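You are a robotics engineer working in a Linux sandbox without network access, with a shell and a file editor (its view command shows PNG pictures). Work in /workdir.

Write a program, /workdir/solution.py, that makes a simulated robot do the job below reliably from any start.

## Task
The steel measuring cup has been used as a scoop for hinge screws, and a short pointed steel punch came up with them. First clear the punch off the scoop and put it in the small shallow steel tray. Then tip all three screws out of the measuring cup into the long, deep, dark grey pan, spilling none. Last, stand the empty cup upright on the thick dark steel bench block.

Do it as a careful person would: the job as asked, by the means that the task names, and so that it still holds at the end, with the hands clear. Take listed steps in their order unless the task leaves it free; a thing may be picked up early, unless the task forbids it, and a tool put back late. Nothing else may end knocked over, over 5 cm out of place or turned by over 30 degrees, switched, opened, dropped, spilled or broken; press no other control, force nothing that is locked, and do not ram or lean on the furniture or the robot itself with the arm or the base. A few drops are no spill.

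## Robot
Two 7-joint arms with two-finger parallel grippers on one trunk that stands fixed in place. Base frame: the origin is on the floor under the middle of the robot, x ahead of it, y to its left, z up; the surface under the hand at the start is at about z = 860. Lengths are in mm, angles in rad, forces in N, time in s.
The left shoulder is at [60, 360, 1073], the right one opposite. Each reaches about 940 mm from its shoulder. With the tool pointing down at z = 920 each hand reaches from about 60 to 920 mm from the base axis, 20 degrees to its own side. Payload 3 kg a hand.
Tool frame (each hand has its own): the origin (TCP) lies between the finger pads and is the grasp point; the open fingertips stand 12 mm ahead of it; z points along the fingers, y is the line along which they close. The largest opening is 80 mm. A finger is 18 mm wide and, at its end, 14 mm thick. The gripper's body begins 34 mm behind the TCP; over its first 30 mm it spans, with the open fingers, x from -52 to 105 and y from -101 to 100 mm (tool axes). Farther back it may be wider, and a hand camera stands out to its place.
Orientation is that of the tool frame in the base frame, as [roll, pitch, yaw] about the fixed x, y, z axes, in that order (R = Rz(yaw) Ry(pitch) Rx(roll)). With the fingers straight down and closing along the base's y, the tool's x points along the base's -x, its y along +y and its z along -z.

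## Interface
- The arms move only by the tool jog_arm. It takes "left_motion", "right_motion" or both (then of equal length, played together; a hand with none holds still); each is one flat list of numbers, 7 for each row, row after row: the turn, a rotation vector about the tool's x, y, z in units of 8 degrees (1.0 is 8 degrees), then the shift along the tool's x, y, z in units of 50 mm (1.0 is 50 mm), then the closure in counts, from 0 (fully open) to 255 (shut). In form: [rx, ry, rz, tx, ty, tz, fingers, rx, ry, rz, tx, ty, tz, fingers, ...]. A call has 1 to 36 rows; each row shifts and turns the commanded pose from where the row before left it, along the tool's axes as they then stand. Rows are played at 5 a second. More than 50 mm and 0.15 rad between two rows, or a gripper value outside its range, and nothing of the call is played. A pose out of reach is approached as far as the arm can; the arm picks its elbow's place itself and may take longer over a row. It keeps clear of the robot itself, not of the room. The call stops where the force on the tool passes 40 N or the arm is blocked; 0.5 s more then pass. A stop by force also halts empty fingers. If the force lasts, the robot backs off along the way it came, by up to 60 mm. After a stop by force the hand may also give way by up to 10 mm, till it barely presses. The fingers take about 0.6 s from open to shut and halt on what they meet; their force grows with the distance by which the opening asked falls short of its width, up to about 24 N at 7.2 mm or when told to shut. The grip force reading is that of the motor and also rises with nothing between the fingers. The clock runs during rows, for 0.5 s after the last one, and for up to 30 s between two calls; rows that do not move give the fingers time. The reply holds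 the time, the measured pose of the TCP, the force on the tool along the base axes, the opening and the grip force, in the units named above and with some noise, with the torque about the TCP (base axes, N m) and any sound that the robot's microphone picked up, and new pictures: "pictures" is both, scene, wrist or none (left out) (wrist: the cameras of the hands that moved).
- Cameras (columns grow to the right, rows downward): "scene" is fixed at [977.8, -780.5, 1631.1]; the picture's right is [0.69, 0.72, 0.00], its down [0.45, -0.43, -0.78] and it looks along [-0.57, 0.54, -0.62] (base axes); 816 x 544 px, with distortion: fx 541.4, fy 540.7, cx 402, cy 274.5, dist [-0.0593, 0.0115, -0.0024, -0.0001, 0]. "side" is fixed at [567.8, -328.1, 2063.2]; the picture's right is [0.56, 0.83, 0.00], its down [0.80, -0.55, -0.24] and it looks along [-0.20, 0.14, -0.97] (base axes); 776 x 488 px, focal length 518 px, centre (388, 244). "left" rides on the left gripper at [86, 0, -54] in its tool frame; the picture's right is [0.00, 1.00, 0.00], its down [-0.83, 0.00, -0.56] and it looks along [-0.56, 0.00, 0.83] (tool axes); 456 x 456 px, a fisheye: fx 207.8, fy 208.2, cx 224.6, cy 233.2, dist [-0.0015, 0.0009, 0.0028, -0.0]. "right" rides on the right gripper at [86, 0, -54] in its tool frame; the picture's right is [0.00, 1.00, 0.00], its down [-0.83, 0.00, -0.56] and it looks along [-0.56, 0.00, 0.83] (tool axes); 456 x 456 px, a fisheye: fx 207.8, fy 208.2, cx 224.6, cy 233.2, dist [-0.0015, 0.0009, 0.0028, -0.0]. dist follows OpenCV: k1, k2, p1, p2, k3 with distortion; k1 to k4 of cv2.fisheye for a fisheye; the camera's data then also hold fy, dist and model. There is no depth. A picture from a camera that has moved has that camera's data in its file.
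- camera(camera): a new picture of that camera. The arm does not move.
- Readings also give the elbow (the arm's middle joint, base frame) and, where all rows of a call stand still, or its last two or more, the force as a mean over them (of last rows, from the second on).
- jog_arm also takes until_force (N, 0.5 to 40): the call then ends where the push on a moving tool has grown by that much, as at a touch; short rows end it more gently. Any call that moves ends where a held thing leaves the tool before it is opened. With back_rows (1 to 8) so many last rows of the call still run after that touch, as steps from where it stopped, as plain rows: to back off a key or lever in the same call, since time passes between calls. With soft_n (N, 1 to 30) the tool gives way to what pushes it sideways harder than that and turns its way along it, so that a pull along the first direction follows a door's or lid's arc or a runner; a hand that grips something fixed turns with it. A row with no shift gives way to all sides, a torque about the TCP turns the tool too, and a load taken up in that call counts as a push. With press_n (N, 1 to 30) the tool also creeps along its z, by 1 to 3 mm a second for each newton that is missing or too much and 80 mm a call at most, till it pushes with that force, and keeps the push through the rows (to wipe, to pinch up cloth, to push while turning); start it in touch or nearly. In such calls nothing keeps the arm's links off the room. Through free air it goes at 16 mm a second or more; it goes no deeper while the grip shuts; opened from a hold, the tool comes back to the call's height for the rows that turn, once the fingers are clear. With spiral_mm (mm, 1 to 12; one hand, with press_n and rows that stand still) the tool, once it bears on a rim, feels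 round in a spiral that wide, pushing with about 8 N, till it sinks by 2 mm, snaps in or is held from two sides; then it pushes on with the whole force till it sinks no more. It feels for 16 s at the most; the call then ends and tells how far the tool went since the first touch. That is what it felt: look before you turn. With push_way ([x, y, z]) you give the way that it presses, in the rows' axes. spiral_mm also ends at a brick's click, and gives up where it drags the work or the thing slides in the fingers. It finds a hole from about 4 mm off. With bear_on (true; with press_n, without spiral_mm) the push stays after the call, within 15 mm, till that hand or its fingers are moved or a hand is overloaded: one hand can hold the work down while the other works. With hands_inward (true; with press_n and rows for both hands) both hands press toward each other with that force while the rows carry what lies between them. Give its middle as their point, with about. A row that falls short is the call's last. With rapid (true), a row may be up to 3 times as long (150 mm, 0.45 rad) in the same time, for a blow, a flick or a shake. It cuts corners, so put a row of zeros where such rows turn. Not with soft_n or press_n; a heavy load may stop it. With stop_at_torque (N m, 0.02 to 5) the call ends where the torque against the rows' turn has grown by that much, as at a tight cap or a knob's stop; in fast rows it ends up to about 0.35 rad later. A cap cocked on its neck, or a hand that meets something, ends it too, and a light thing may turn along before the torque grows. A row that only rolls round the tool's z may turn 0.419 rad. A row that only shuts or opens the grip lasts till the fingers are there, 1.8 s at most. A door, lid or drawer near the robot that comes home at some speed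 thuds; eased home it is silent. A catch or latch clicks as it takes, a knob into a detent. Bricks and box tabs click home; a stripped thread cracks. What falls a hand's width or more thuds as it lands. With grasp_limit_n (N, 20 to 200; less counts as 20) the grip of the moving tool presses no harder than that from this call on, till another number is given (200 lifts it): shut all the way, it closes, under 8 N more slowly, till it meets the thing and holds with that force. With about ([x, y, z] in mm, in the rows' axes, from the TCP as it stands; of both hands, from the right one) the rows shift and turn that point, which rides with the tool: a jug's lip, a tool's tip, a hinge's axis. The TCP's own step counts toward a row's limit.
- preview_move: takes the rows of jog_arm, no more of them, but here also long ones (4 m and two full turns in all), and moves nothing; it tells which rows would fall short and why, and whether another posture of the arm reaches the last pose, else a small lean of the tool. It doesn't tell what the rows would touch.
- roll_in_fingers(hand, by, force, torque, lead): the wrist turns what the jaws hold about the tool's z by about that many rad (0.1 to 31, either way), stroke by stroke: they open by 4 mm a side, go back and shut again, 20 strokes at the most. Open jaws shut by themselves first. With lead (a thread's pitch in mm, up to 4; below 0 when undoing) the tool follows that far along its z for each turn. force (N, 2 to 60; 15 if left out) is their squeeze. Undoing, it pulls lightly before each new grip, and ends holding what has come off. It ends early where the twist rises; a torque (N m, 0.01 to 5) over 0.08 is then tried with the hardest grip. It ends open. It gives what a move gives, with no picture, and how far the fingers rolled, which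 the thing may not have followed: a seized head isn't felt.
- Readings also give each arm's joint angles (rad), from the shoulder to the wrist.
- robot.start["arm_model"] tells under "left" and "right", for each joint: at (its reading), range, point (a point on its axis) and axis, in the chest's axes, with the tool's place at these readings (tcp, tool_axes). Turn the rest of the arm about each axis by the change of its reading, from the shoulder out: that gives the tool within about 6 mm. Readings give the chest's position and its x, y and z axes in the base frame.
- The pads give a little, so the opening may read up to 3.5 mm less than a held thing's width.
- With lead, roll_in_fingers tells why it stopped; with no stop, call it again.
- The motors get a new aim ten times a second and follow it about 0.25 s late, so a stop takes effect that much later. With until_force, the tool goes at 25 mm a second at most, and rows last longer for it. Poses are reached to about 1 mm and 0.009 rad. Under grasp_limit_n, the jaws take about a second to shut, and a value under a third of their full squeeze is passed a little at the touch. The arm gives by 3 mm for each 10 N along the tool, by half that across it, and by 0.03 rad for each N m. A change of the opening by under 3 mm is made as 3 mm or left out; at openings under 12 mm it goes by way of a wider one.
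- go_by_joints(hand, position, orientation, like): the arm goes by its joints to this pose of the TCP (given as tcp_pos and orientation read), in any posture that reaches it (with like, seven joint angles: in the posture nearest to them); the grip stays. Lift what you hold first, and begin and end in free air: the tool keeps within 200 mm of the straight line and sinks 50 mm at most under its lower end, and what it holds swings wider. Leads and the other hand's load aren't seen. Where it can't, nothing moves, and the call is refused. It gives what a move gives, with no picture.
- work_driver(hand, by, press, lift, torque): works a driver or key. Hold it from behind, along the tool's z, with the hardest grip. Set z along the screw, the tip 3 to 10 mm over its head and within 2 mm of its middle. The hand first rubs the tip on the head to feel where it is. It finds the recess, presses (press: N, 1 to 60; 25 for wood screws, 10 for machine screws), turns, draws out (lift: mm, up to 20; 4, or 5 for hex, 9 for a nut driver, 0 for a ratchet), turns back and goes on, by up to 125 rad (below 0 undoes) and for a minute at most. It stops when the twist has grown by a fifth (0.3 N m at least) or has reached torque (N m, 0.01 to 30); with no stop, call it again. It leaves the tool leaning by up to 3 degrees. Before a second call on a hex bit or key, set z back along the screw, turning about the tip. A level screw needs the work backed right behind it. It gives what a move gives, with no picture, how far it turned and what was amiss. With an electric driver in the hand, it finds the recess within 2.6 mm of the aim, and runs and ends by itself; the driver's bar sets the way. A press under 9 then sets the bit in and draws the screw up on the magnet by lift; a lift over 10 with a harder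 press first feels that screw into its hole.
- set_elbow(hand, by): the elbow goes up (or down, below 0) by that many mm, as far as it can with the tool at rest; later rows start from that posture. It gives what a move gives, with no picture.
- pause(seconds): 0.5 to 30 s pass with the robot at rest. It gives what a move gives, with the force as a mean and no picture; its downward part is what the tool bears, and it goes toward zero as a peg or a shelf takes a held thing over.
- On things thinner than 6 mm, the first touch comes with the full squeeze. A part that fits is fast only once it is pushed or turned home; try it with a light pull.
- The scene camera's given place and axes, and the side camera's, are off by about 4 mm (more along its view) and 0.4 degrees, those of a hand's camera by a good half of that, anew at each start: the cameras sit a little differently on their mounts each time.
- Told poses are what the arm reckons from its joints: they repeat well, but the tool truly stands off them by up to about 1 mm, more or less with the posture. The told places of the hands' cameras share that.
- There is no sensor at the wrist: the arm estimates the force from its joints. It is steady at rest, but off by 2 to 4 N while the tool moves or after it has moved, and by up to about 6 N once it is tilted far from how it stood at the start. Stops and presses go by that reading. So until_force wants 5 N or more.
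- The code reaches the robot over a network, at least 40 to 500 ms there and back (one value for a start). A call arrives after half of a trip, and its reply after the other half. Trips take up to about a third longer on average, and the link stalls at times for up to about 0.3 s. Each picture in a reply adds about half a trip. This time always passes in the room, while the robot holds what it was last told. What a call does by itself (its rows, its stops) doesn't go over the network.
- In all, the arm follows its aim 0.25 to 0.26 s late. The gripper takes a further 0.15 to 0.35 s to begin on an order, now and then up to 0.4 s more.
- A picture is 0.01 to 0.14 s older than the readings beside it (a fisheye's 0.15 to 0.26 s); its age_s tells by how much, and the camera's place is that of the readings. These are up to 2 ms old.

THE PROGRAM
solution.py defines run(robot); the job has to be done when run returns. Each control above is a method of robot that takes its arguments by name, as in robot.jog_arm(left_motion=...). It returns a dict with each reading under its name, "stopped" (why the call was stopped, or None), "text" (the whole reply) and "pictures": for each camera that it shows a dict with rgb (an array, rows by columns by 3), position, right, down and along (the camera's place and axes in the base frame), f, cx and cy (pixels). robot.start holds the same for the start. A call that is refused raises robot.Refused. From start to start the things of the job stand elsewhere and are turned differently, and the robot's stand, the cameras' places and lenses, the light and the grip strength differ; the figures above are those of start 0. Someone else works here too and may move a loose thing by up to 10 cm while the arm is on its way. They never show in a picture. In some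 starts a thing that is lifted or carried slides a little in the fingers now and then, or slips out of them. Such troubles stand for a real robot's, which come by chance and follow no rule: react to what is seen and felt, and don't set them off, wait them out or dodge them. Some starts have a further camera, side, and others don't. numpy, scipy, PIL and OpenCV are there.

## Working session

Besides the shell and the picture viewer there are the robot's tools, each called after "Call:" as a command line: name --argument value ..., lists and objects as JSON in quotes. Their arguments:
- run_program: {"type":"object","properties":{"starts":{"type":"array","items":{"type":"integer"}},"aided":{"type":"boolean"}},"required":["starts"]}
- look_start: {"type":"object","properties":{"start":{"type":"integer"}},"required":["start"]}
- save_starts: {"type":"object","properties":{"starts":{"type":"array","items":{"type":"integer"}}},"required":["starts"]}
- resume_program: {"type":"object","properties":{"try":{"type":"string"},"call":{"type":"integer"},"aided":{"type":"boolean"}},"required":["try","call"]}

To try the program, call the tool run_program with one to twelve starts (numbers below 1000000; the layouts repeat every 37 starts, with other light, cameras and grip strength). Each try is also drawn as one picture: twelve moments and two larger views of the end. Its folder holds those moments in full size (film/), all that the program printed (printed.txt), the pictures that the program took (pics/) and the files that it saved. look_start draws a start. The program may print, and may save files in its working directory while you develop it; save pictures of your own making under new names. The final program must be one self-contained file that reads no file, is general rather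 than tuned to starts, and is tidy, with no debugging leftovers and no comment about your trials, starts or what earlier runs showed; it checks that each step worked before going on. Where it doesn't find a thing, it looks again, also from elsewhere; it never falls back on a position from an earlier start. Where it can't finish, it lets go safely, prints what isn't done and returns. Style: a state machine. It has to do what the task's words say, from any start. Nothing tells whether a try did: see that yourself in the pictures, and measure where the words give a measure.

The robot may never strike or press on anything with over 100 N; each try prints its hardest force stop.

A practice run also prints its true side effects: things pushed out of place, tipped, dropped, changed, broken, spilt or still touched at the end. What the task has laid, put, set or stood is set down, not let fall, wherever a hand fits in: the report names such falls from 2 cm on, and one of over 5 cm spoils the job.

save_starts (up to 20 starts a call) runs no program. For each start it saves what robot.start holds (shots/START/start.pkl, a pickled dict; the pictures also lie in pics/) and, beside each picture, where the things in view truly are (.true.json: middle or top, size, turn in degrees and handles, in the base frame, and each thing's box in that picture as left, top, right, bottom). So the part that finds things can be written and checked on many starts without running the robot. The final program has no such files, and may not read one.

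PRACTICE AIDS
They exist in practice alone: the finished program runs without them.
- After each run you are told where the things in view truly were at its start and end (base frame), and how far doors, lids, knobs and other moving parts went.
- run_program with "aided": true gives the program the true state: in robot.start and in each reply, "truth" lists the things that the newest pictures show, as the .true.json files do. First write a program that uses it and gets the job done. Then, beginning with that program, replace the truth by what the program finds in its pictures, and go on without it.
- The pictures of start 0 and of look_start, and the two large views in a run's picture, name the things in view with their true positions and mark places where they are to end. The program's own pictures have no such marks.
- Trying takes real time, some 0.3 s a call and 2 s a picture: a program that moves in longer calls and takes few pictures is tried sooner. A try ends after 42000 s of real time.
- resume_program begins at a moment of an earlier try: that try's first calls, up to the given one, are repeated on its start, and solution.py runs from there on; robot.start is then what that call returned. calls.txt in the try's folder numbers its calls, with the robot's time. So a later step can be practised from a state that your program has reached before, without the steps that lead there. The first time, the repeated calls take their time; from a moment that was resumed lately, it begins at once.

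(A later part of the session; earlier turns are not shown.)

View /tmp/a.png

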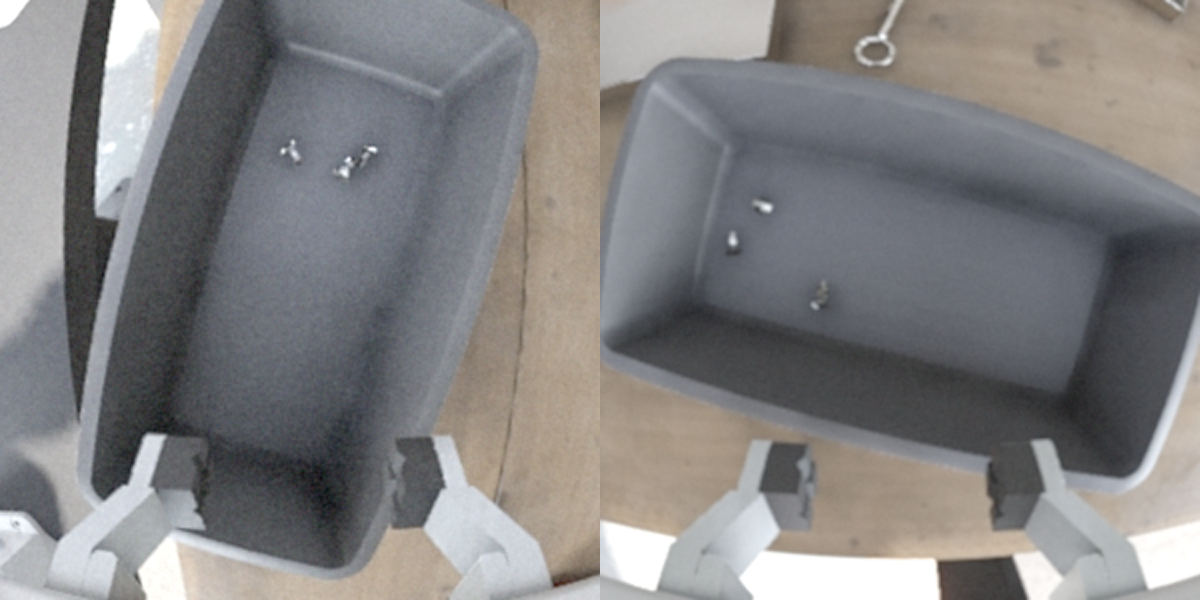

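View /workdir/runs/023_start1021/film.png

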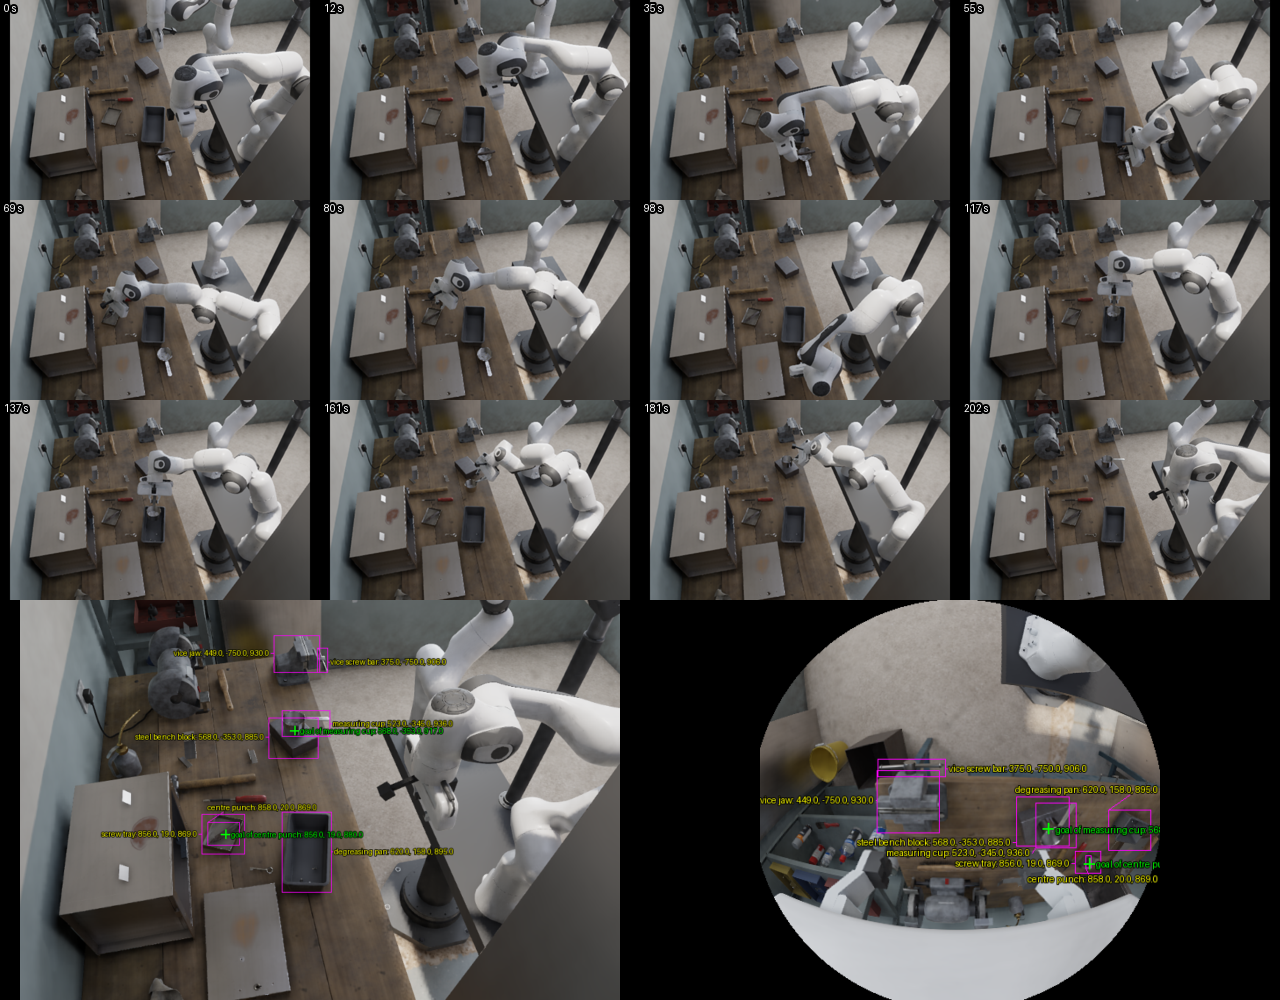

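Call:
run_program --starts '[1024,1025,1026,1027,1028,1029,1030,1031,1032,1033,1034,1035]'

```text
start 1024: the program ran to its end; ended at 159 s after 92 calls; force stops 0; side effects: none; picture: runs/024_start1024/film.png
truly, at the start (base frame, mm): centre punch middle [352.0, 249.0, 918.0], turned -91.0 degrees; screw tray middle [562.0, -79.0, 869.0], turned -44.0 degrees; measuring cup middle [350.0, 292.0, 886.0], turned 90.0 degrees; degreasing pan middle [289.0, 7.0, 895.0], turned 168.0 degrees; hinge screw middle [340.0, 262.0, 870.0], turned -90.0 degrees; steel bench block middle [363.0, -327.0, 885.0], turned 108.0 degrees; left fixing tab middle [822.0, 170.0, 1125.0], turned to 50.0 degrees (shut 0.0, open 60.0); right fixing tab middle [822.0, -60.0, 1125.0], turned to 50.0 degrees (shut 0.0, open 60.0); locker box door stop middle [733.0, 208.0, 985.0], turned to 40.0 degrees (shut -45.0, open 60.0); locker box hinge middle [734.0, -55.0, 985.0], turned to 0.0 degrees (shut 0.0, open 95.0); screwdriver middle [557.0, -206.0, 872.0], turned -10.0 degrees; locker box door panel middle [585.0, 276.0, 870.0], turned -92.0 degrees; spare locker key middle [510.0, 65.0, 862.0], turned -20.0 degrees
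truly, at the end (base frame, mm): centre punch middle [559.0, -80.0, 869.0], turned 81.0 degrees; screw tray middle [562.0, -79.0, 869.0], turned -44.0 degrees; measuring cup middle [330.0, -304.0, 936.0], turned 150.0 degrees; degreasing pan middle [289.0, 7.0, 895.0], turned 168.0 degrees; hinge screw middle [320.0, 40.0, 868.0], turned -15.0 degrees; hinge screw middle [382.0, -20.0, 868.0], turned 60.0 degrees; hinge screw middle [361.0, 30.0, 867.0], turned 59.0 degrees; steel bench block middle [363.0, -327.0, 885.0], turned 108.0 degrees; vice jaw middle [199.0, -850.0, 930.0], slid to 0.0 (shut 0.0, open 80.0); vice screw bar middle [125.0, -850.0, 906.0], turned to 0.0 degrees (shut 0.0, open 200.0); locker box door panel middle [585.0, 276.0, 870.0], turned -92.0 degrees
truly, parts that move: left fixing tab turns from 0 (shut) to 60 (open) degrees: 50 at the start, 50 to 50 on the way, 50 at the end; right fixing tab turns from 0 (shut) to 60 (open) degrees: 50 at the start, 50 to 50 on the way, 50 at the end; locker box door stop turns from -45 (shut) to 60 (open) degrees: 40 at the start, 40 to 40 on the way, 40 at the end; locker box hinge turns from 0 (shut) to 95 (open) degrees: 0 at the start, 0 to 0 on the way, 0 at the end; bent end of the strip turns from 0 (shut) to 60 (open) degrees: 35 at the start, 35 to 35 on the way, 35 at the end; bench grinder wheels turns from 0 (shut) to 180 (open) degrees: 0 at the start, 0 to 0 on the way, 0 at the end; vice jaw slides from 0 (shut) to 80 (open) mm: 0 at the start, 0 to 0 on the way, 0 at the end; vice screw bar turns from 0 (shut) to 200 (open) degrees: 0 at the start, 0 to 0 on the way, 0 at the end
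The job is done.

start 1025: the program ran to its end; ended at 156 s after 95 calls; force stops 0; side effects: none; picture: runs/024_start1025/film.png
truly, at the start (base frame, mm): centre punch middle [352.0, 299.0, 918.0], turned -91.0 degrees; screw tray middle [616.0, 13.0, 869.0], turned 164.0 degrees; measuring cup middle [350.0, 342.0, 886.0], turned 90.0 degrees; degreasing pan middle [317.0, -116.0, 895.0], turned -88.0 degrees; hinge screw middle [340.0, 312.0, 870.0], turned -90.0 degrees; hinge screw middle [340.0, 288.0, 870.0], turned -90.0 degrees; steel bench block middle [364.0, -429.0, 885.0], turned -116.0 degrees; left fixing tab middle [823.0, 220.0, 1125.0], turned to 50.0 degrees (shut 0.0, open 60.0); locker box door stop middle [733.0, 258.0, 985.0], turned to 40.0 degrees (shut -45.0, open 60.0); right fixing tab middle [822.0, -10.0, 1125.0], turned to 50.0 degrees (shut 0.0, open 60.0); locker box door panel middle [586.0, 326.0, 870.0], turned -92.0 degrees; locker box hinge middle [734.0, -5.0, 985.0], turned to 0.0 degrees (shut 0.0, open 95.0); steel locker box middle [840.0, 102.0, 987.0], turned -90.0 degrees; spare locker key middle [510.0, 115.0, 862.0], turned -20.0 degrees; screwdriver middle [557.0, -156.0, 872.0], turned -10.0 degrees; ball-peen hammer middle [624.0, -246.0, 873.0], turned -2.0 degrees
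truly, at the end (base frame, mm): centre punch middle [616.0, 15.0, 869.0], turned 41.0 degrees; screw tray middle [616.0, 13.0, 869.0], turned 164.0 degrees; measuring cup middle [342.0, -395.0, 936.0], turned 120.0 degrees; degreasing pan middle [317.0, -116.0, 895.0], turned -88.0 degrees; hinge screw middle [327.0, -131.0, 868.0], turned -7.0 degrees; hinge screw middle [292.0, -57.0, 870.0], turned 173.0 degrees; hinge screw middle [331.0, -28.0, 868.0], turned -165.0 degrees; steel bench block middle [364.0, -429.0, 885.0], turned -116.0 degrees; vice jaw middle [199.0, -800.0, 930.0], slid to 0.0 (shut 0.0, open 80.0); vice screw bar middle [125.0, -800.0, 906.0], turned to 0.0 degrees (shut 0.0, open 200.0); locker box door panel middle [586.0, 326.0, 870.0], turned -92.0 degrees; wire brush middle [535.0, -710.0, 880.0], turned -86.0 degrees
truly, parts that move: left fixing tab turns from 0 (shut) to 60 (open) degrees: 50 at the start, 50 to 50 on the way, 50 at the end; locker box door stop turns from -45 (shut) to 60 (open) degrees: 40 at the start, 40 to 40 on the way, 40 at the end; right fixing tab turns from 0 (shut) to 60 (open) degrees: 50 at the start, 50 to 50 on the way, 50 at the end; locker box hinge turns from 0 (shut) to 95 (open) degrees: 0 at the start, 0 to 0 on the way, 0 at the end; bench grinder wheels turns from 0 (shut) to 180 (open) degrees: 0 at the start, 0 to 0 on the way, 0 at the end; bent end of the strip turns from 0 (shut) to 60 (open) degrees: 35 at the start, 35 to 35 on the way, 35 at the end; vice jaw slides from 0 (shut) to 80 (open) mm: 0 at the start, 0 to 0 on the way, 0 at the end; vice screw bar turns from 0 (shut) to 200 (open) degrees: 0 at the start, 0 to 0 on the way, 0 at the end
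The job is done.

start 1026: the program ran to its end; ended at 160 s after 96 calls; force stops 0; side effects: none; picture: runs/024_start1026/film.png
truly, at the start (base frame, mm): centre punch middle [352.0, 299.0, 918.0], turned -91.0 degrees; screw tray middle [561.0, -2.0, 869.0], turned 117.0 degrees; measuring cup middle [350.0, 342.0, 886.0], turned 90.0 degrees; degreasing pan middle [307.0, 27.0, 895.0], turned 37.0 degrees; steel bench block middle [318.0, -510.0, 885.0], turned 22.0 degrees; left fixing tab middle [823.0, 220.0, 1125.0], turned to 50.0 degrees (shut 0.0, open 60.0); locker box door stop middle [733.0, 258.0, 985.0], turned to 40.0 degrees (shut -45.0, open 60.0); locker box door panel middle [586.0, 326.0, 870.0], turned -92.0 degrees; spare locker key middle [510.0, 115.0, 862.0], turned -20.0 degrees; right fixing tab middle [822.0, -10.0, 1125.0], turned to 50.0 degrees (shut 0.0, open 60.0); locker box hinge middle [734.0, -5.0, 985.0], turned to 0.0 degrees (shut 0.0, open 95.0); screwdriver middle [557.0, -156.0, 872.0], turned -10.0 degrees; steel locker box middle [840.0, 102.0, 987.0], turned -90.0 degrees
truly, at the end (base frame, mm): centre punch middle [564.0, 0.0, 869.0], turned 60.0 degrees; screw tray middle [561.0, -2.0, 869.0], turned 117.0 degrees; measuring cup middle [341.0, -465.0, 936.0], turned 60.0 degrees; degreasing pan middle [307.0, 27.0, 895.0], turned 37.0 degrees; hinge screw middle [257.0, 4.0, 868.0], turned -50.0 degrees; hinge screw middle [239.0, -39.0, 868.0], turned 49.0 degrees; hinge screw middle [223.0, -21.0, 868.0], turned -161.0 degrees; steel bench block middle [318.0, -510.0, 885.0], turned 22.0 degrees; vice jaw middle [199.0, -800.0, 930.0], slid to 0.0 (shut 0.0, open 80.0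); vice screw bar middle [125.0, -800.0, 906.0], turned to 0.0 degrees (shut 0.0, open 200.0); locker box door panel middle [586.0, 326.0, 870.0], turned -92.0 degrees; wire brush middle [535.0, -710.0, 880.0], turned -86.0 degrees; locker box door stop middle [733.0, 258.0, 985.0], turned to 40.0 degrees (shut -45.0, open 60.0)
truly, parts that move: left fixing tab turns from 0 (shut) to 60 (open) degrees: 50 at the start, 50 to 50 on the way, 50 at the end; locker box door stop turns from -45 (shut) to 60 (open) degrees: 40 at the start, 40 to 40 on the way, 40 at the end; right fixing tab turns from 0 (shut) to 60 (open) degrees: 50 at the start, 50 to 50 on the way, 50 at the end; locker box hinge turns from 0 (shut) to 95 (open) degrees: 0 at the start, 0 to 0 on the way, 0 at the end; bench grinder wheels turns from 0 (shut) to 180 (open) degrees: 0 at the start, 0 to 0 on the way, 0 at the end; bent end of the strip turns from 0 (shut) to 60 (open) degrees: 35 at the start, 35 to 35 on the way, 35 at the end; vice jaw slides from 0 (shut) to 80 (open) mm: 0 at the start, 0 to 0 on the way, 0 at the end; vice screw bar turns from 0 (shut) to 200 (open) degrees: 0 at the start, 0 to 0 on the way, 0 at the end
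The job is done.

start 1027: the program ran to its end; ended at 153 s after 95 calls; force stops 0; side effects: none; picture: runs/024_start1027/film.png
truly, at the start (base frame, mm): centre punch middle [402.0, 299.0, 918.0], turned -91.0 degrees; screw tray middle [621.0, -26.0, 869.0], turned 180.0 degrees; measuring cup middle [400.0, 342.0, 886.0], turned 90.0 degrees; degreasing pan middle [345.0, 77.0, 895.0], turned -148.0 degrees; hinge screw middle [390.0, 312.0, 870.0], turned -90.0 degrees; hinge screw middle [412.0, 300.0, 870.0], turned -90.0 degrees; steel bench block middle [312.0, -473.0, 885.0], turned 28.0 degrees; right fixing tab middle [872.0, -10.0, 1125.0], turned to 50.0 degrees (shut 0.0, open 60.0); spare locker key middle [560.0, 115.0, 862.0], turned -20.0 degrees; locker box door panel middle [636.0, 326.0, 870.0], turned -92.0 degrees; locker box door stop middle [783.0, 258.0, 985.0], turned to 40.0 degrees (shut -45.0, open 60.0); locker box hinge middle [784.0, -5.0, 985.0], turned to 0.0 degrees (shut 0.0, open 95.0); screwdriver middle [607.0, -156.0, 872.0], turned -10.0 degrees; left fixing tab middle [873.0, 220.0, 1125.0], turned to 50.0 degrees (shut 0.0, open 60.0)
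truly, at the end (base frame, mm): centre punch middle [613.0, -28.0, 869.0], turned 124.0 degrees; screw tray middle [621.0, -26.0, 869.0], turned 180.0 degrees; measuring cup middle [311.0, -425.0, 936.0], turned 90.0 degrees; degreasing pan middle [345.0, 77.0, 895.0], turned -148.0 degrees; hinge screw middle [448.0, 101.0, 867.0], turned -177.0 degrees; hinge screw middle [340.0, 118.0, 868.0], turned -16.0 degrees; hinge screw middle [435.0, 110.0, 868.0], turned 161.0 degrees; steel bench block middle [312.0, -473.0, 885.0], turned 28.0 degrees; vice jaw middle [249.0, -800.0, 930.0], slid to 0.0 (shut 0.0, open 80.0); vice screw bar middle [175.0, -800.0, 906.0], turned to 0.0 degrees (shut 0.0, open 200.0)
truly, parts that move: right fixing tab turns from 0 (shut) to 60 (open) degrees: 50 at the start, 50 to 50 on the way, 50 at the end; locker box door stop turns from -45 (shut) to 60 (open) degrees: 40 at the start, 40 to 40 on the way, 40 at the end; locker box hinge turns from 0 (shut) to 95 (open) degrees: 0 at the start, 0 to 0 on the way, 0 at the end; left fixing tab turns from 0 (shut) to 60 (open) degrees: 50 at the start, 50 to 50 on the way, 50 at the end; bench grinder wheels turns from 0 (shut) to 180 (open) degrees: 0 at the start, 0 to 0 on the way, 0 at the end; bent end of the strip turns from 0 (shut) to 60 (open) degrees: 35 at the start, 35 to 35 on the way, 35 at the end; vice jaw slides from 0 (shut) to 80 (open) mm: 0 at the start, 0 to 0 on the way, 0 at the end; vice screw bar turns from 0 (shut) to 200 (open) degrees: 0 at the start, 0 to 0 on the way, 0 at the end
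The job is done.

start 1028: the program ran to its end; ended at 148 s after 94 calls; force stops 0; side effects: none; picture: runs/024_start1028/film.png
truly, at the start (base frame, mm): centre punch middle [452.0, 249.0, 918.0], turned -91.0 degrees; screw tray middle [650.0, -24.0, 869.0], turned 8.0 degrees; measuring cup middle [450.0, 292.0, 886.0], turned 90.0 degrees; degreasing pan middle [348.0, 62.0, 895.0], turned 82.0 degrees; hinge screw middle [440.0, 238.0, 870.0], turned -90.0 degrees; steel bench block middle [404.0, -439.0, 885.0], turned -54.0 degrees; screwdriver middle [657.0, -206.0, 872.0], turned -10.0 degrees; locker box hinge middle [834.0, -55.0, 985.0], turned to 0.0 degrees (shut 0.0, open 95.0); locker box door stop middle [833.0, 208.0, 985.0], turned to 40.0 degrees (shut -45.0, open 60.0); steel offcut middle [575.0, -397.0, 866.0], turned -85.0 degrees; left fixing tab middle [922.0, 170.0, 1125.0], turned to 50.0 degrees (shut 0.0, open 60.0)
truly, at the end (base frame, mm): centre punch middle [653.0, -29.0, 869.0], turned -116.0 degrees; screw tray middle [650.0, -24.0, 869.0], turned 8.0 degrees; measuring cup middle [394.0, -401.0, 936.0], turned 105.0 degrees; degreasing pan middle [348.0, 62.0, 895.0], turned 82.0 degrees; hinge screw middle [369.0, 81.0, 870.0], turned -170.0 degrees; hinge screw middle [366.0, 123.0, 870.0], turned -116.0 degrees; hinge screw middle [381.0, 150.0, 868.0], turned 164.0 degrees; steel bench block middle [404.0, -439.0, 885.0], turned -54.0 degrees; vice jaw middle [299.0, -850.0, 930.0], slid to 0.0 (shut 0.0, open 80.0); vice screw bar middle [225.0, -850.0, 906.0], turned to 0.0 degrees (shut 0.0, open 200.0)
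truly, parts that move: locker box hinge turns from 0 (shut) to 95 (open) degrees: 0 at the start, 0 to 0 on the way, 0 at the end; locker box door stop turns from -45 (shut) to 60 (open) degrees: 40 at the start, 40 to 40 on the way, 40 at the end; left fixing tab turns from 0 (shut) to 60 (open) degrees: 50 at the start, 50 to 50 on the way, 50 at the end; right fixing tab turns from 0 (shut) to 60 (open) degrees: 50 at the start, 50 to 50 on the way, 50 at the end; locker box door lock barrel turns from 0 (shut) to 360 (open) degrees: -0 at the start, -0 to -0 on the way, -0 at the end; vice jaw slides from 0 (shut) to 80 (open) mm: 0 at the start, 0 to 0 on the way, 0 at the end; vice screw bar turns from 0 (shut) to 200 (open) degrees: 0 at the start, 0 to 0 on the way, 0 at the end; bent end of the strip turns from 0 (shut) to 60 (open) degrees: 35 at the start, 35 to 35 on the way, 35 at the end
The job is done.

start 1029: the program ran to its end; ended at 155 s after 95 calls; force stops 0; side effects: none; picture: runs/024_start1029/film.png
truly, at the start (base frame, mm): centre punch middle [402.0, 249.0, 918.0], turned -91.0 degrees; screw tray middle [563.0, -42.0, 869.0], turned 153.0 degrees; measuring cup middle [400.0, 292.0, 886.0], turned 90.0 degrees; degreasing pan middle [349.0, -47.0, 895.0], turned -86.0 degrees; steel bench block middle [432.0, -405.0, 885.0], turned -81.0 degrees; left fixing tab middle [872.0, 170.0, 1125.0], turned to 50.0 degrees (shut 0.0, open 60.0); locker box door stop middle [783.0, 208.0, 985.0], turned to 40.0 degrees (shut -45.0, open 60.0); right fixing tab middle [872.0, -60.0, 1125.0], turned to 50.0 degrees (shut 0.0, open 60.0); locker box door panel middle [635.0, 276.0, 870.0], turned -92.0 degrees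; screwdriver middle [607.0, -206.0, 872.0], turned -10.0 degrees; locker box hinge middle [784.0, -55.0, 985.0], turned to 0.0 degrees (shut 0.0, open 95.0)
truly, at the end (base frame, mm): centre punch middle [567.0, -42.0, 869.0], turned -83.0 degrees; screw tray middle [563.0, -42.0, 869.0], turned 153.0 degrees; measuring cup middle [422.0, -363.0, 936.0], turned 105.0 degrees; degreasing pan middle [349.0, -47.0, 895.0], turned -86.0 degrees; hinge screw middle [342.0, -3.0, 870.0], turned -5.0 degrees; hinge screw middle [387.0, 16.0, 867.0], turned -15.0 degrees; hinge screw middle [351.0, -23.0, 868.0], turned -60.0 degrees; steel bench block middle [432.0, -405.0, 885.0], turned -81.0 degrees; vice jaw middle [249.0, -850.0, 930.0], slid to 0.0 (shut 0.0, open 80.0); vice screw bar middle [175.0, -850.0, 906.0], turned to 0.0 degrees (shut 0.0, open 200.0)
truly, parts that move: left fixing tab turns from 0 (shut) to 60 (open) degrees: 50 at the start, 50 to 50 on the way, 50 at the end; locker box door stop turns from -45 (shut) to 60 (open) degrees: 40 at the start, 40 to 40 on the way, 40 at the end; right fixing tab turns from 0 (shut) to 60 (open) degrees: 50 at the start, 50 to 50 on the way, 50 at the end; locker box hinge turns from 0 (shut) to 95 (open) degrees: 0 at the start, 0 to 0 on the way, 0 at the end; bent end of the strip turns from 0 (shut) to 60 (open) degrees: 35 at the start, 35 to 35 on the way, 35 at the end; bench grinder wheels turns from 0 (shut) to 180 (open) degrees: 0 at the start, 0 to 0 on the way, 0 at the end; vice jaw slides from 0 (shut) to 80 (open) mm: 0 at the start, 0 to 0 on the way, 0 at the end; vice screw bar turns from 0 (shut) to 200 (open) degrees: 0 at the start, 0 to 0 on the way, 0 at the end
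The job is done.

start 1030: the program ran to its end; ended at 179 s after 96 calls; force stops 0; side effects: none; picture: runs/024_start1030/film.png
truly, at the start (base frame, mm): centre punch middle [401.0, 299.0, 918.0], turned -91.0 degrees; screw tray middle [612.0, 15.0, 869.0], turned 39.0 degrees; measuring cup middle [400.0, 342.0, 886.0], turned 90.0 degrees; degreasing pan middle [397.0, 77.0, 895.0], turned -73.0 degrees; hinge screw middle [390.0, 312.0, 870.0], turned -90.0 degrees; steel bench block middle [394.0, -423.0, 885.0], turned 106.0 degrees; locker box door stop middle [783.0, 258.0, 985.0], turned to 40.0 degrees (shut -45.0, open 60.0); locker box door panel middle [635.0, 326.0, 870.0], turned -92.0 degrees; left fixing tab middle [872.0, 220.0, 1125.0], turned to 50.0 degrees (shut 0.0, open 60.0); right fixing tab middle [872.0, -10.0, 1125.0], turned to 50.0 degrees (shut 0.0, open 60.0); locker box hinge middle [784.0, -5.0, 985.0], turned to 0.0 degrees (shut 0.0, open 95.0); screwdriver middle [607.0, -156.0, 872.0], turned -10.0 degrees; sanding block middle [620.0, 600.0, 875.0], turned -5.0 degrees; spare locker key middle [560.0, 115.0, 862.0], turned -20.0 degrees; ball-peen hammer middle [674.0, -246.0, 873.0], turned -2.0 degrees
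truly, at the end (base frame, mm): centre punch middle [607.0, 19.0, 869.0], turned 95.0 degrees; screw tray middle [612.0, 15.0, 869.0], turned 39.0 degrees; measuring cup middle [370.0, -389.0, 936.0], turned 120.0 degrees; degreasing pan middle [397.0, 77.0, 895.0], turned -73.0 degrees; hinge screw middle [398.0, 109.0, 868.0], turned 27.0 degrees; hinge screw middle [420.0, 135.0, 868.0], turned -131.0 degrees; hinge screw middle [348.0, 109.0, 868.0], turned -152.0 degrees; steel bench block middle [394.0, -423.0, 885.0], turned 106.0 degrees; vice jaw middle [250.0, -800.0, 930.0], slid to 0.0 (shut 0.0, open 80.0); vice screw bar middle [175.0, -800.0, 906.0], turned to 0.0 degrees (shut 0.0, open 200.0)
truly, parts that move: locker box door stop turns from -45 (shut) to 60 (open) degrees: 40 at the start, 40 to 40 on the way, 40 at the end; left fixing tab turns from 0 (shut) to 60 (open) degrees: 50 at the start, 50 to 50 on the way, 50 at the end; right fixing tab turns from 0 (shut) to 60 (open) degrees: 50 at the start, 50 to 50 on the way, 50 at the end; locker box hinge turns from 0 (shut) to 95 (open) degrees: 0 at the start, 0 to 0 on the way, 0 at the end; bench grinder wheels turns from 0 (shut) to 180 (open) degrees: 0 at the start, 0 to 0 on the way, 0 at the end; bent end of the strip turns from 0 (shut) to 60 (open) degrees: 35 at the start, 35 to 35 on the way, 35 at the end; vice jaw slides from 0 (shut) to 80 (open) mm: 0 at the start, 0 to 0 on the way, 0 at the end; vice screw bar turns from 0 (shut) to 200 (open) degrees: 0 at the start, 0 to 0 on the way, 0 at the end
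The job is done.

start 1031: the program ran to its end; ended at 162 s after 97 calls; force stops 0; side effects: none; picture: runs/024_start1031/film.png
truly, at the start (base frame, mm): centre punch middle [402.0, 299.0, 918.0], turned -91.0 degrees; screw tray middle [564.0, 22.0, 869.0], turned 16.0 degrees; measuring cup middle [400.0, 342.0, 886.0], turned 90.0 degrees; degreasing pan middle [294.0, 10.0, 895.0], turned 87.0 degrees; hinge screw middle [390.0, 312.0, 870.0], turned -90.0 degrees; hinge screw middle [390.0, 288.0, 870.0], turned -90.0 degrees; steel bench block middle [396.0, -296.0, 885.0], turned 80.0 degrees; screwdriver middle [607.0, -156.0, 872.0], turned -10.0 degrees; locker box hinge middle [784.0, -5.0, 985.0], turned to 0.0 degrees (shut 0.0, open 95.0); right fixing tab middle [872.0, -10.0, 1125.0], turned to 50.0 degrees (shut 0.0, open 60.0); spare locker key middle [560.0, 115.0, 862.0], turned -20.0 degrees; steel offcut middle [525.0, -347.0, 866.0], turned -85.0 degrees; left fixing tab middle [873.0, 220.0, 1125.0], turned to 50.0 degrees (shut 0.0, open 60.0); locker box door stop middle [783.0, 258.0, 985.0], turned to 40.0 degrees (shut -45.0, open 60.0)
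truly, at the end (base frame, mm): centre punch middle [557.0, 22.0, 869.0], turned 71.0 degrees; screw tray middle [564.0, 22.0, 869.0], turned 16.0 degrees; measuring cup middle [358.0, -277.0, 936.0], turned 150.0 degrees; degreasing pan middle [294.0, 10.0, 895.0], turned 87.0 degrees; hinge screw middle [336.0, 28.0, 867.0], turned -38.0 degrees; hinge screw middle [282.0, 43.0, 868.0], turned -12.0 degrees; hinge screw middle [307.0, 101.0, 870.0], turned 90.0 degrees; steel bench block middle [396.0, -296.0, 885.0], turned 80.0 degrees; vice jaw middle [249.0, -800.0, 930.0], slid to 0.0 (shut 0.0, open 80.0); vice screw bar middle [175.0, -800.0, 906.0], turned to 0.0 degrees (shut 0.0, open 200.0)
truly, parts that move: locker box hinge turns from 0 (shut) to 95 (open) degrees: 0 at the start, 0 to 0 on the way, 0 at the end; right fixing tab turns from 0 (shut) to 60 (open) degrees: 50 at the start, 50 to 50 on the way, 50 at the end; left fixing tab turns from 0 (shut) to 60 (open) degrees: 50 at the start, 50 to 50 on the way, 50 at the end; locker box door stop turns from -45 (shut) to 60 (open) degrees: 40 at the start, 40 to 40 on the way, 40 at the end; bench grinder wheels turns from 0 (shut) to 180 (open) degrees: 0 at the start, 0 to 0 on the way, 0 at the end; bent end of the strip turns from 0 (shut) to 60 (open) degrees: 35 at the start, 35 to 35 on the way, 35 at the end; vice jaw slides from 0 (shut) to 80 (open) mm: 0 at the start, 0 to 0 on the way, 0 at the end; vice screw bar turns from 0 (shut) to 200 (open) degrees: 0 at the start, 0 to 0 on the way, 0 at the end
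LAY_PUNCH: the punch is not seen to lie within the tray
The job is done.

start 1032: the program ran to its end; ended at 153 s after 93 calls; force stops 0; side effects: none; picture: runs/024_start1032/film.png
truly, at the start (base frame, mm): centre punch middle [401.0, 299.0, 918.0], turned -91.0 degrees; screw tray middle [615.0, -28.0, 869.0], turned -70.0 degrees; measuring cup middle [400.0, 342.0, 886.0], turned 90.0 degrees; degreasing pan middle [361.0, 44.0, 895.0], turned 42.0 degrees; steel bench block middle [380.0, -419.0, 885.0], turned -47.0 degrees; left fixing tab middle [872.0, 220.0, 1125.0], turned to 50.0 degrees (shut 0.0, open 60.0); locker box door stop middle [783.0, 258.0, 985.0], turned to 40.0 degrees (shut -45.0, open 60.0); locker box door panel middle [635.0, 326.0, 870.0], turned -92.0 degrees; screwdriver middle [607.0, -156.0, 872.0], turned -10.0 degrees; right fixing tab middle [872.0, -10.0, 1125.0], turned to 50.0 degrees (shut 0.0, open 60.0); locker box hinge middle [784.0, -5.0, 985.0], turned to 0.0 degrees (shut 0.0, open 95.0); spare locker key middle [560.0, 115.0, 862.0], turned -20.0 degrees
truly, at the end (base frame, mm): centre punch middle [610.0, -27.0, 869.0], turned 54.0 degrees; screw tray middle [615.0, -28.0, 869.0], turned -70.0 degrees; measuring cup middle [353.0, -381.0, 936.0], turned 121.0 degrees; degreasing pan middle [361.0, 44.0, 895.0], turned 42.0 degrees; hinge screw middle [363.0, 91.0, 870.0], turned -140.0 degrees; hinge screw middle [412.0, 121.0, 868.0], turned -36.0 degrees; hinge screw middle [392.0, 45.0, 868.0], turned -155.0 degrees; steel bench block middle [380.0, -419.0, 885.0], turned -47.0 degrees; vice jaw middle [250.0, -800.0, 930.0], slid to 0.0 (shut 0.0, open 80.0);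 vice screw bar middle [175.0, -800.0, 906.0], turned to 0.0 degrees (shut 0.0, open 200.0)
truly, parts that move: left fixing tab turns from 0 (shut) to 60 (open) degrees: 50 at the start, 50 to 50 on the way, 50 at the end; locker box door stop turns from -45 (shut) to 60 (open) degrees: 40 at the start, 40 to 40 on the way, 40 at the end; right fixing tab turns from 0 (shut) to 60 (open) degrees: 50 at the start, 50 to 50 on the way, 50 at the end; locker box hinge turns from 0 (shut) to 95 (open) degrees: 0 at the start, 0 to 0 on the way, 0 at the end; bench grinder wheels turns from 0 (shut) to 180 (open) degrees: 0 at the start, 0 to 0 on the way, 0 at the end; bent end of the strip turns from 0 (shut) to 60 (open) degrees: 35 at the start, 35 to 35 on the way, 35 at the end; vice jaw slides from 0 (shut) to 80 (open) mm: 0 at the start, 0 to 0 on the way, 0 at the end; vice screw bar turns from 0 (shut) to 200 (open) degrees: 0 at the start, 0 to 0 on the way, 0 at the end
The job is done.

start 1033: the program ran to its end; ended at 165 s after 96 calls; force stops 0; side effects: none; picture: runs/024_start1033/film.png
truly, at the start (base frame, mm): centre punch middle [452.0, 199.0, 918.0], turned -91.0 degrees; screw tray middle [728.0, -142.0, 869.0], turned 156.0 degrees; measuring cup middle [450.0, 242.0, 886.0], turned 90.0 degrees; degreasing pan middle [405.0, -7.0, 895.0], turned -170.0 degrees; hinge screw middle [440.0, 212.0, 870.0], turned -90.0 degrees; hinge screw middle [462.0, 200.0, 870.0], turned -90.0 degrees; steel bench block middle [421.0, -524.0, 885.0], turned -65.0 degrees; screwdriver middle [657.0, -256.0, 872.0], turned -10.0 degrees; right fixing tab middle [922.0, -110.0, 1125.0], turned to 50.0 degrees (shut 0.0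, open 60.0); spare locker key middle [610.0, 15.0, 862.0], turned -20.0 degrees; locker box hinge middle [834.0, -105.0, 985.0], turned to 0.0 degrees (shut 0.0, open 95.0)
truly, at the end (base frame, mm): centre punch middle [728.0, -146.0, 869.0], turned -149.0 degrees; screw tray middle [728.0, -142.0, 869.0], turned 156.0 degrees; measuring cup middle [396.0, -491.0, 936.0], turned 120.0 degrees; degreasing pan middle [405.0, -7.0, 895.0], turned -170.0 degrees; hinge screw middle [461.0, 27.0, 868.0], turned 169.0 degrees; hinge screw middle [486.0, 21.0, 868.0], turned 8.0 degrees; hinge screw middle [479.0, 46.0, 868.0], turned -64.0 degrees; steel bench block middle [421.0, -524.0, 885.0], turned -65.0 degrees; vice jaw middle [299.0, -900.0, 930.0], slid to 0.0 (shut 0.0, open 80.0); vice screw bar middle [225.0, -900.0, 906.0], turned to 0.0 degrees (shut 0.0, open 200.0)
truly, parts that move: right fixing tab turns from 0 (shut) to 60 (open) degrees: 50 at the start, 50 to 50 on the way, 50 at the end; locker box hinge turns from 0 (shut) to 95 (open) degrees: 0 at the start, 0 to 0 on the way, 0 at the end; left fixing tab turns from 0 (shut) to 60 (open) degrees: 50 at the start, 50 to 50 on the way, 50 at the end; locker box door stop turns from -45 (shut) to 60 (open) degrees: 40 at the start, 40 to 40 on the way, 40 at the end; vice jaw slides from 0 (shut) to 80 (open) mm: 0 at the start, 0 to 0 on the way, 0 at the end; vice screw bar turns from 0 (shut) to 200 (open) degrees: 0 at the start, 0 to 0 on the way, 0 at the end; bent end of the strip turns from 0 (shut) to 60 (open) degrees: 35 at the start, 35 to 35 on the way, 35 at the end
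The job is done.

start 1034: the program ran to its end; ended at 170 s after 96 calls; force stops 0; side effects: none; picture: runs/024_start1034/film.png
truly, at the start (base frame, mm): centre punch middle [352.0, 249.0, 918.0], turned -91.0 degrees; screw tray middle [607.0, -31.0, 869.0], turned -97.0 degrees; measuring cup middle [350.0, 292.0, 886.0], turned 90.0 degrees; degreasing pan middle [264.0, -100.0, 895.0], turned -94.0 degrees; hinge screw middle [340.0, 262.0, 870.0], turned -90.0 degrees; steel bench block middle [304.0, -398.0, 885.0], turned 88.0 degrees; left fixing tab middle [822.0, 170.0, 1125.0], turned to 50.0 degrees (shut 0.0, open 60.0); locker box door stop middle [733.0, 208.0, 985.0], turned to 40.0 degrees (shut -45.0, open 60.0); right fixing tab middle [822.0, -60.0, 1125.0], turned to 50.0 degrees (shut 0.0, open 60.0); locker box hinge middle [734.0, -55.0, 985.0], turned to 0.0 degrees (shut 0.0, open 95.0); screwdriver middle [557.0, -206.0, 872.0], turned -10.0 degrees; locker box door panel middle [585.0, 276.0, 870.0], turned -92.0 degrees; ball-peen hammer middle [624.0, -296.0, 873.0], turned -2.0 degrees; steel offcut middle [475.0, -397.0, 866.0], turned -85.0 degrees; steel offcut middle [710.0, -420.0, 866.0], turned -60.0 degrees; steel locker box middle [840.0, 52.0, 987.0], turned -90.0 degrees
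truly, at the end (base frame, mm): centre punch middle [607.0, -37.0, 869.0], turned 140.0 degrees; screw tray middle [607.0, -31.0, 869.0], turned -97.0 degrees; measuring cup middle [334.0, -373.0, 936.0], turned 45.0 degrees; degreasing pan middle [264.0, -100.0, 895.0], turned -94.0 degrees; hinge screw middle [277.0, -27.0, 868.0], turned 173.0 degrees; hinge screw middle [245.0, -99.0, 868.0], turned -8.0 degrees; hinge screw middle [305.0, -32.0, 868.0], turned -54.0 degrees; steel bench block middle [304.0, -398.0, 885.0], turned 88.0 degrees; vice jaw middle [199.0, -850.0, 930.0], slid to 0.0 (shut 0.0, open 80.0); vice screw bar middle [125.0, -850.0, 906.0], turned to 0.0 degrees (shut 0.0, open 200.0); locker box door panel middle [585.0, 276.0, 870.0], turned -92.0 degrees
truly, parts that move: left fixing tab turns from 0 (shut) to 60 (open) degrees: 50 at the start, 50 to 50 on the way, 50 at the end; locker box door stop turns from -45 (shut) to 60 (open) degrees: 40 at the start, 40 to 40 on the way, 40 at the end; right fixing tab turns from 0 (shut) to 60 (open) degrees: 50 at the start, 50 to 50 on the way, 50 at the end; locker box hinge turns from 0 (shut) to 95 (open) degrees: 0 at the start, 0 to 0 on the way, 0 at the end; bent end of the strip turns from 0 (shut) to 60 (open) degrees: 35 at the start, 35 to 35 on the way, 35 at the end; bench grinder wheels turns from 0 (shut) to 180 (open) degrees: 0 at the start, 0 to 0 on the way, 0 at the end; vice jaw slides from 0 (shut) to 80 (open) mm: 0 at the start, 0 to 0 on the way, 0 at the end; vice screw bar turns from 0 (shut) to 200 (open) degrees: 0 at the start, 0 to 0 on the way, 0 at the end
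The job is done.

start 1035: the program ran to its end; ended at 169 s after 96 calls; force stops 0; side effects: none; picture: runs/024_start1035/film.png
truly, at the start (base frame, mm): centre punch middle [401.0, 249.0, 918.0], turned -91.0 degrees; screw tray middle [646.0, -105.0, 869.0], turned 10.0 degrees; measuring cup middle [400.0, 292.0, 886.0], turned 90.0 degrees; degreasing pan middle [342.0, -1.0, 895.0], turned -17.0 degrees; hinge screw middle [390.0, 238.0, 870.0], turned -90.0 degrees; steel bench block middle [393.0, -527.0, 885.0], turned -166.0 degrees; left fixing tab middle [872.0, 170.0, 1125.0], turned to 50.0 degrees (shut 0.0, open 60.0); locker box door stop middle [783.0, 208.0, 985.0], turned to 40.0 degrees (shut -45.0, open 60.0); right fixing tab middle [872.0, -60.0, 1125.0], turned to 50.0 degrees (shut 0.0, open 60.0); locker box door panel middle [635.0, 276.0, 870.0], turned -92.0 degrees; locker box hinge middle [784.0, -55.0, 985.0], turned to 0.0 degrees (shut 0.0, open 95.0); steel locker box middle [890.0, 52.0, 987.0], turned -90.0 degrees; spare locker key middle [560.0, 65.0, 862.0], turned -20.0 degrees; screwdriver middle [607.0, -206.0, 872.0], turned -10.0 degrees; steel offcut middle [525.0, -397.0, 866.0], turned -85.0 degrees; ball-peen hammer middle [674.0, -296.0, 873.0], turned -2.0 degrees
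truly, at the end (base frame, mm): centre punch middle [650.0, -111.0, 869.0], turned -114.0 degrees; screw tray middle [646.0, -105.0, 869.0], turned 10.0 degrees; measuring cup middle [371.0, -489.0, 936.0], turned 120.0 degrees; degreasing pan middle [342.0, -1.0, 895.0], turned -17.0 degrees; hinge screw middle [377.0, -48.0, 868.0], turned -31.0 degrees; hinge screw middle [393.0, 24.0, 867.0], turned -77.0 degrees; hinge screw middle [430.0, 10.0, 868.0], turned -144.0 degrees; steel bench block middle [393.0, -527.0, 885.0], turned -167.0 degrees; vice jaw middle [250.0, -850.0, 930.0], slid to 0.0 (shut 0.0, open 80.0); vice screw bar middle [175.0, -850.0, 906.0], turned to 0.0 degrees (shut 0.0, open 200.0)
truly, parts that move: left fixing tab turns from 0 (shut) to 60 (open) degrees: 50 at the start, 50 to 50 on the way, 50 at the end; locker box door stop turns from -45 (shut) to 60 (open) degrees: 40 at the start, 40 to 40 on the way, 40 at the end; right fixing tab turns from 0 (shut) to 60 (open) degrees: 50 at the start, 50 to 50 on the way, 50 at the end; locker box hinge turns from 0 (shut) to 95 (open) degrees: 0 at the start, 0 to 0 on the way, 0 at the end; bent end of the strip turns from 0 (shut) to 60 (open) degrees: 35 at the start, 35 to 35 on the way, 35 at the end; bench grinder wheels turns from 0 (shut) to 180 (open) degrees: 0 at the start, 0 to 0 on the way, 0 at the end; vice jaw slides from 0 (shut) to 80 (open) mm: 0 at the start, 0 to 0 on the way, 0 at the end; vice screw bar turns from 0 (shut) to 200 (open) degrees: 0 at the start, 0 to 0 on the way, 0 at the end
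The job is done.
```

```bash
cd /workdir && cmp solution.py dev/final_023.py && echo same && ls runs/024_start1031/pics/*_left.png | xargs -n1 basename | tr '\n' ' '; python - <<'E'
import cv2,glob,numpy as np
fs=sorted(glob.glob('/workdir/runs/024_start1031/pics/*_left.png'))
ims=[]
for f in fs[7:13]:
    im=cv2.imread(f).astype(float); im=np.uint8(255*(im/np.percentile(im,98)).clip(0,1)**0.6)[60:400,58:398].copy()
    cv2.putText(im,f.split('/')[-1],(3,14),0,0.5,(0,255,255),1); ims.append(im)
cv2.imwrite('/tmp/a.png',np.vstack([np.hstack(ims[:3]),np.hstack(ims[3:])]))
E
```

```text
same
000_left.png 002_left.png 006_left.png 023_left.png 026_left.png 031_left.png 035_left.png 045_left.png 048_left.png 057_left.png 059_left.png 064_left.png 069_left.png 073_left.png 083_left.png 086_left.png 095_left.png 099_left.png 107_left.png 112_left.png 114_left.png 
```

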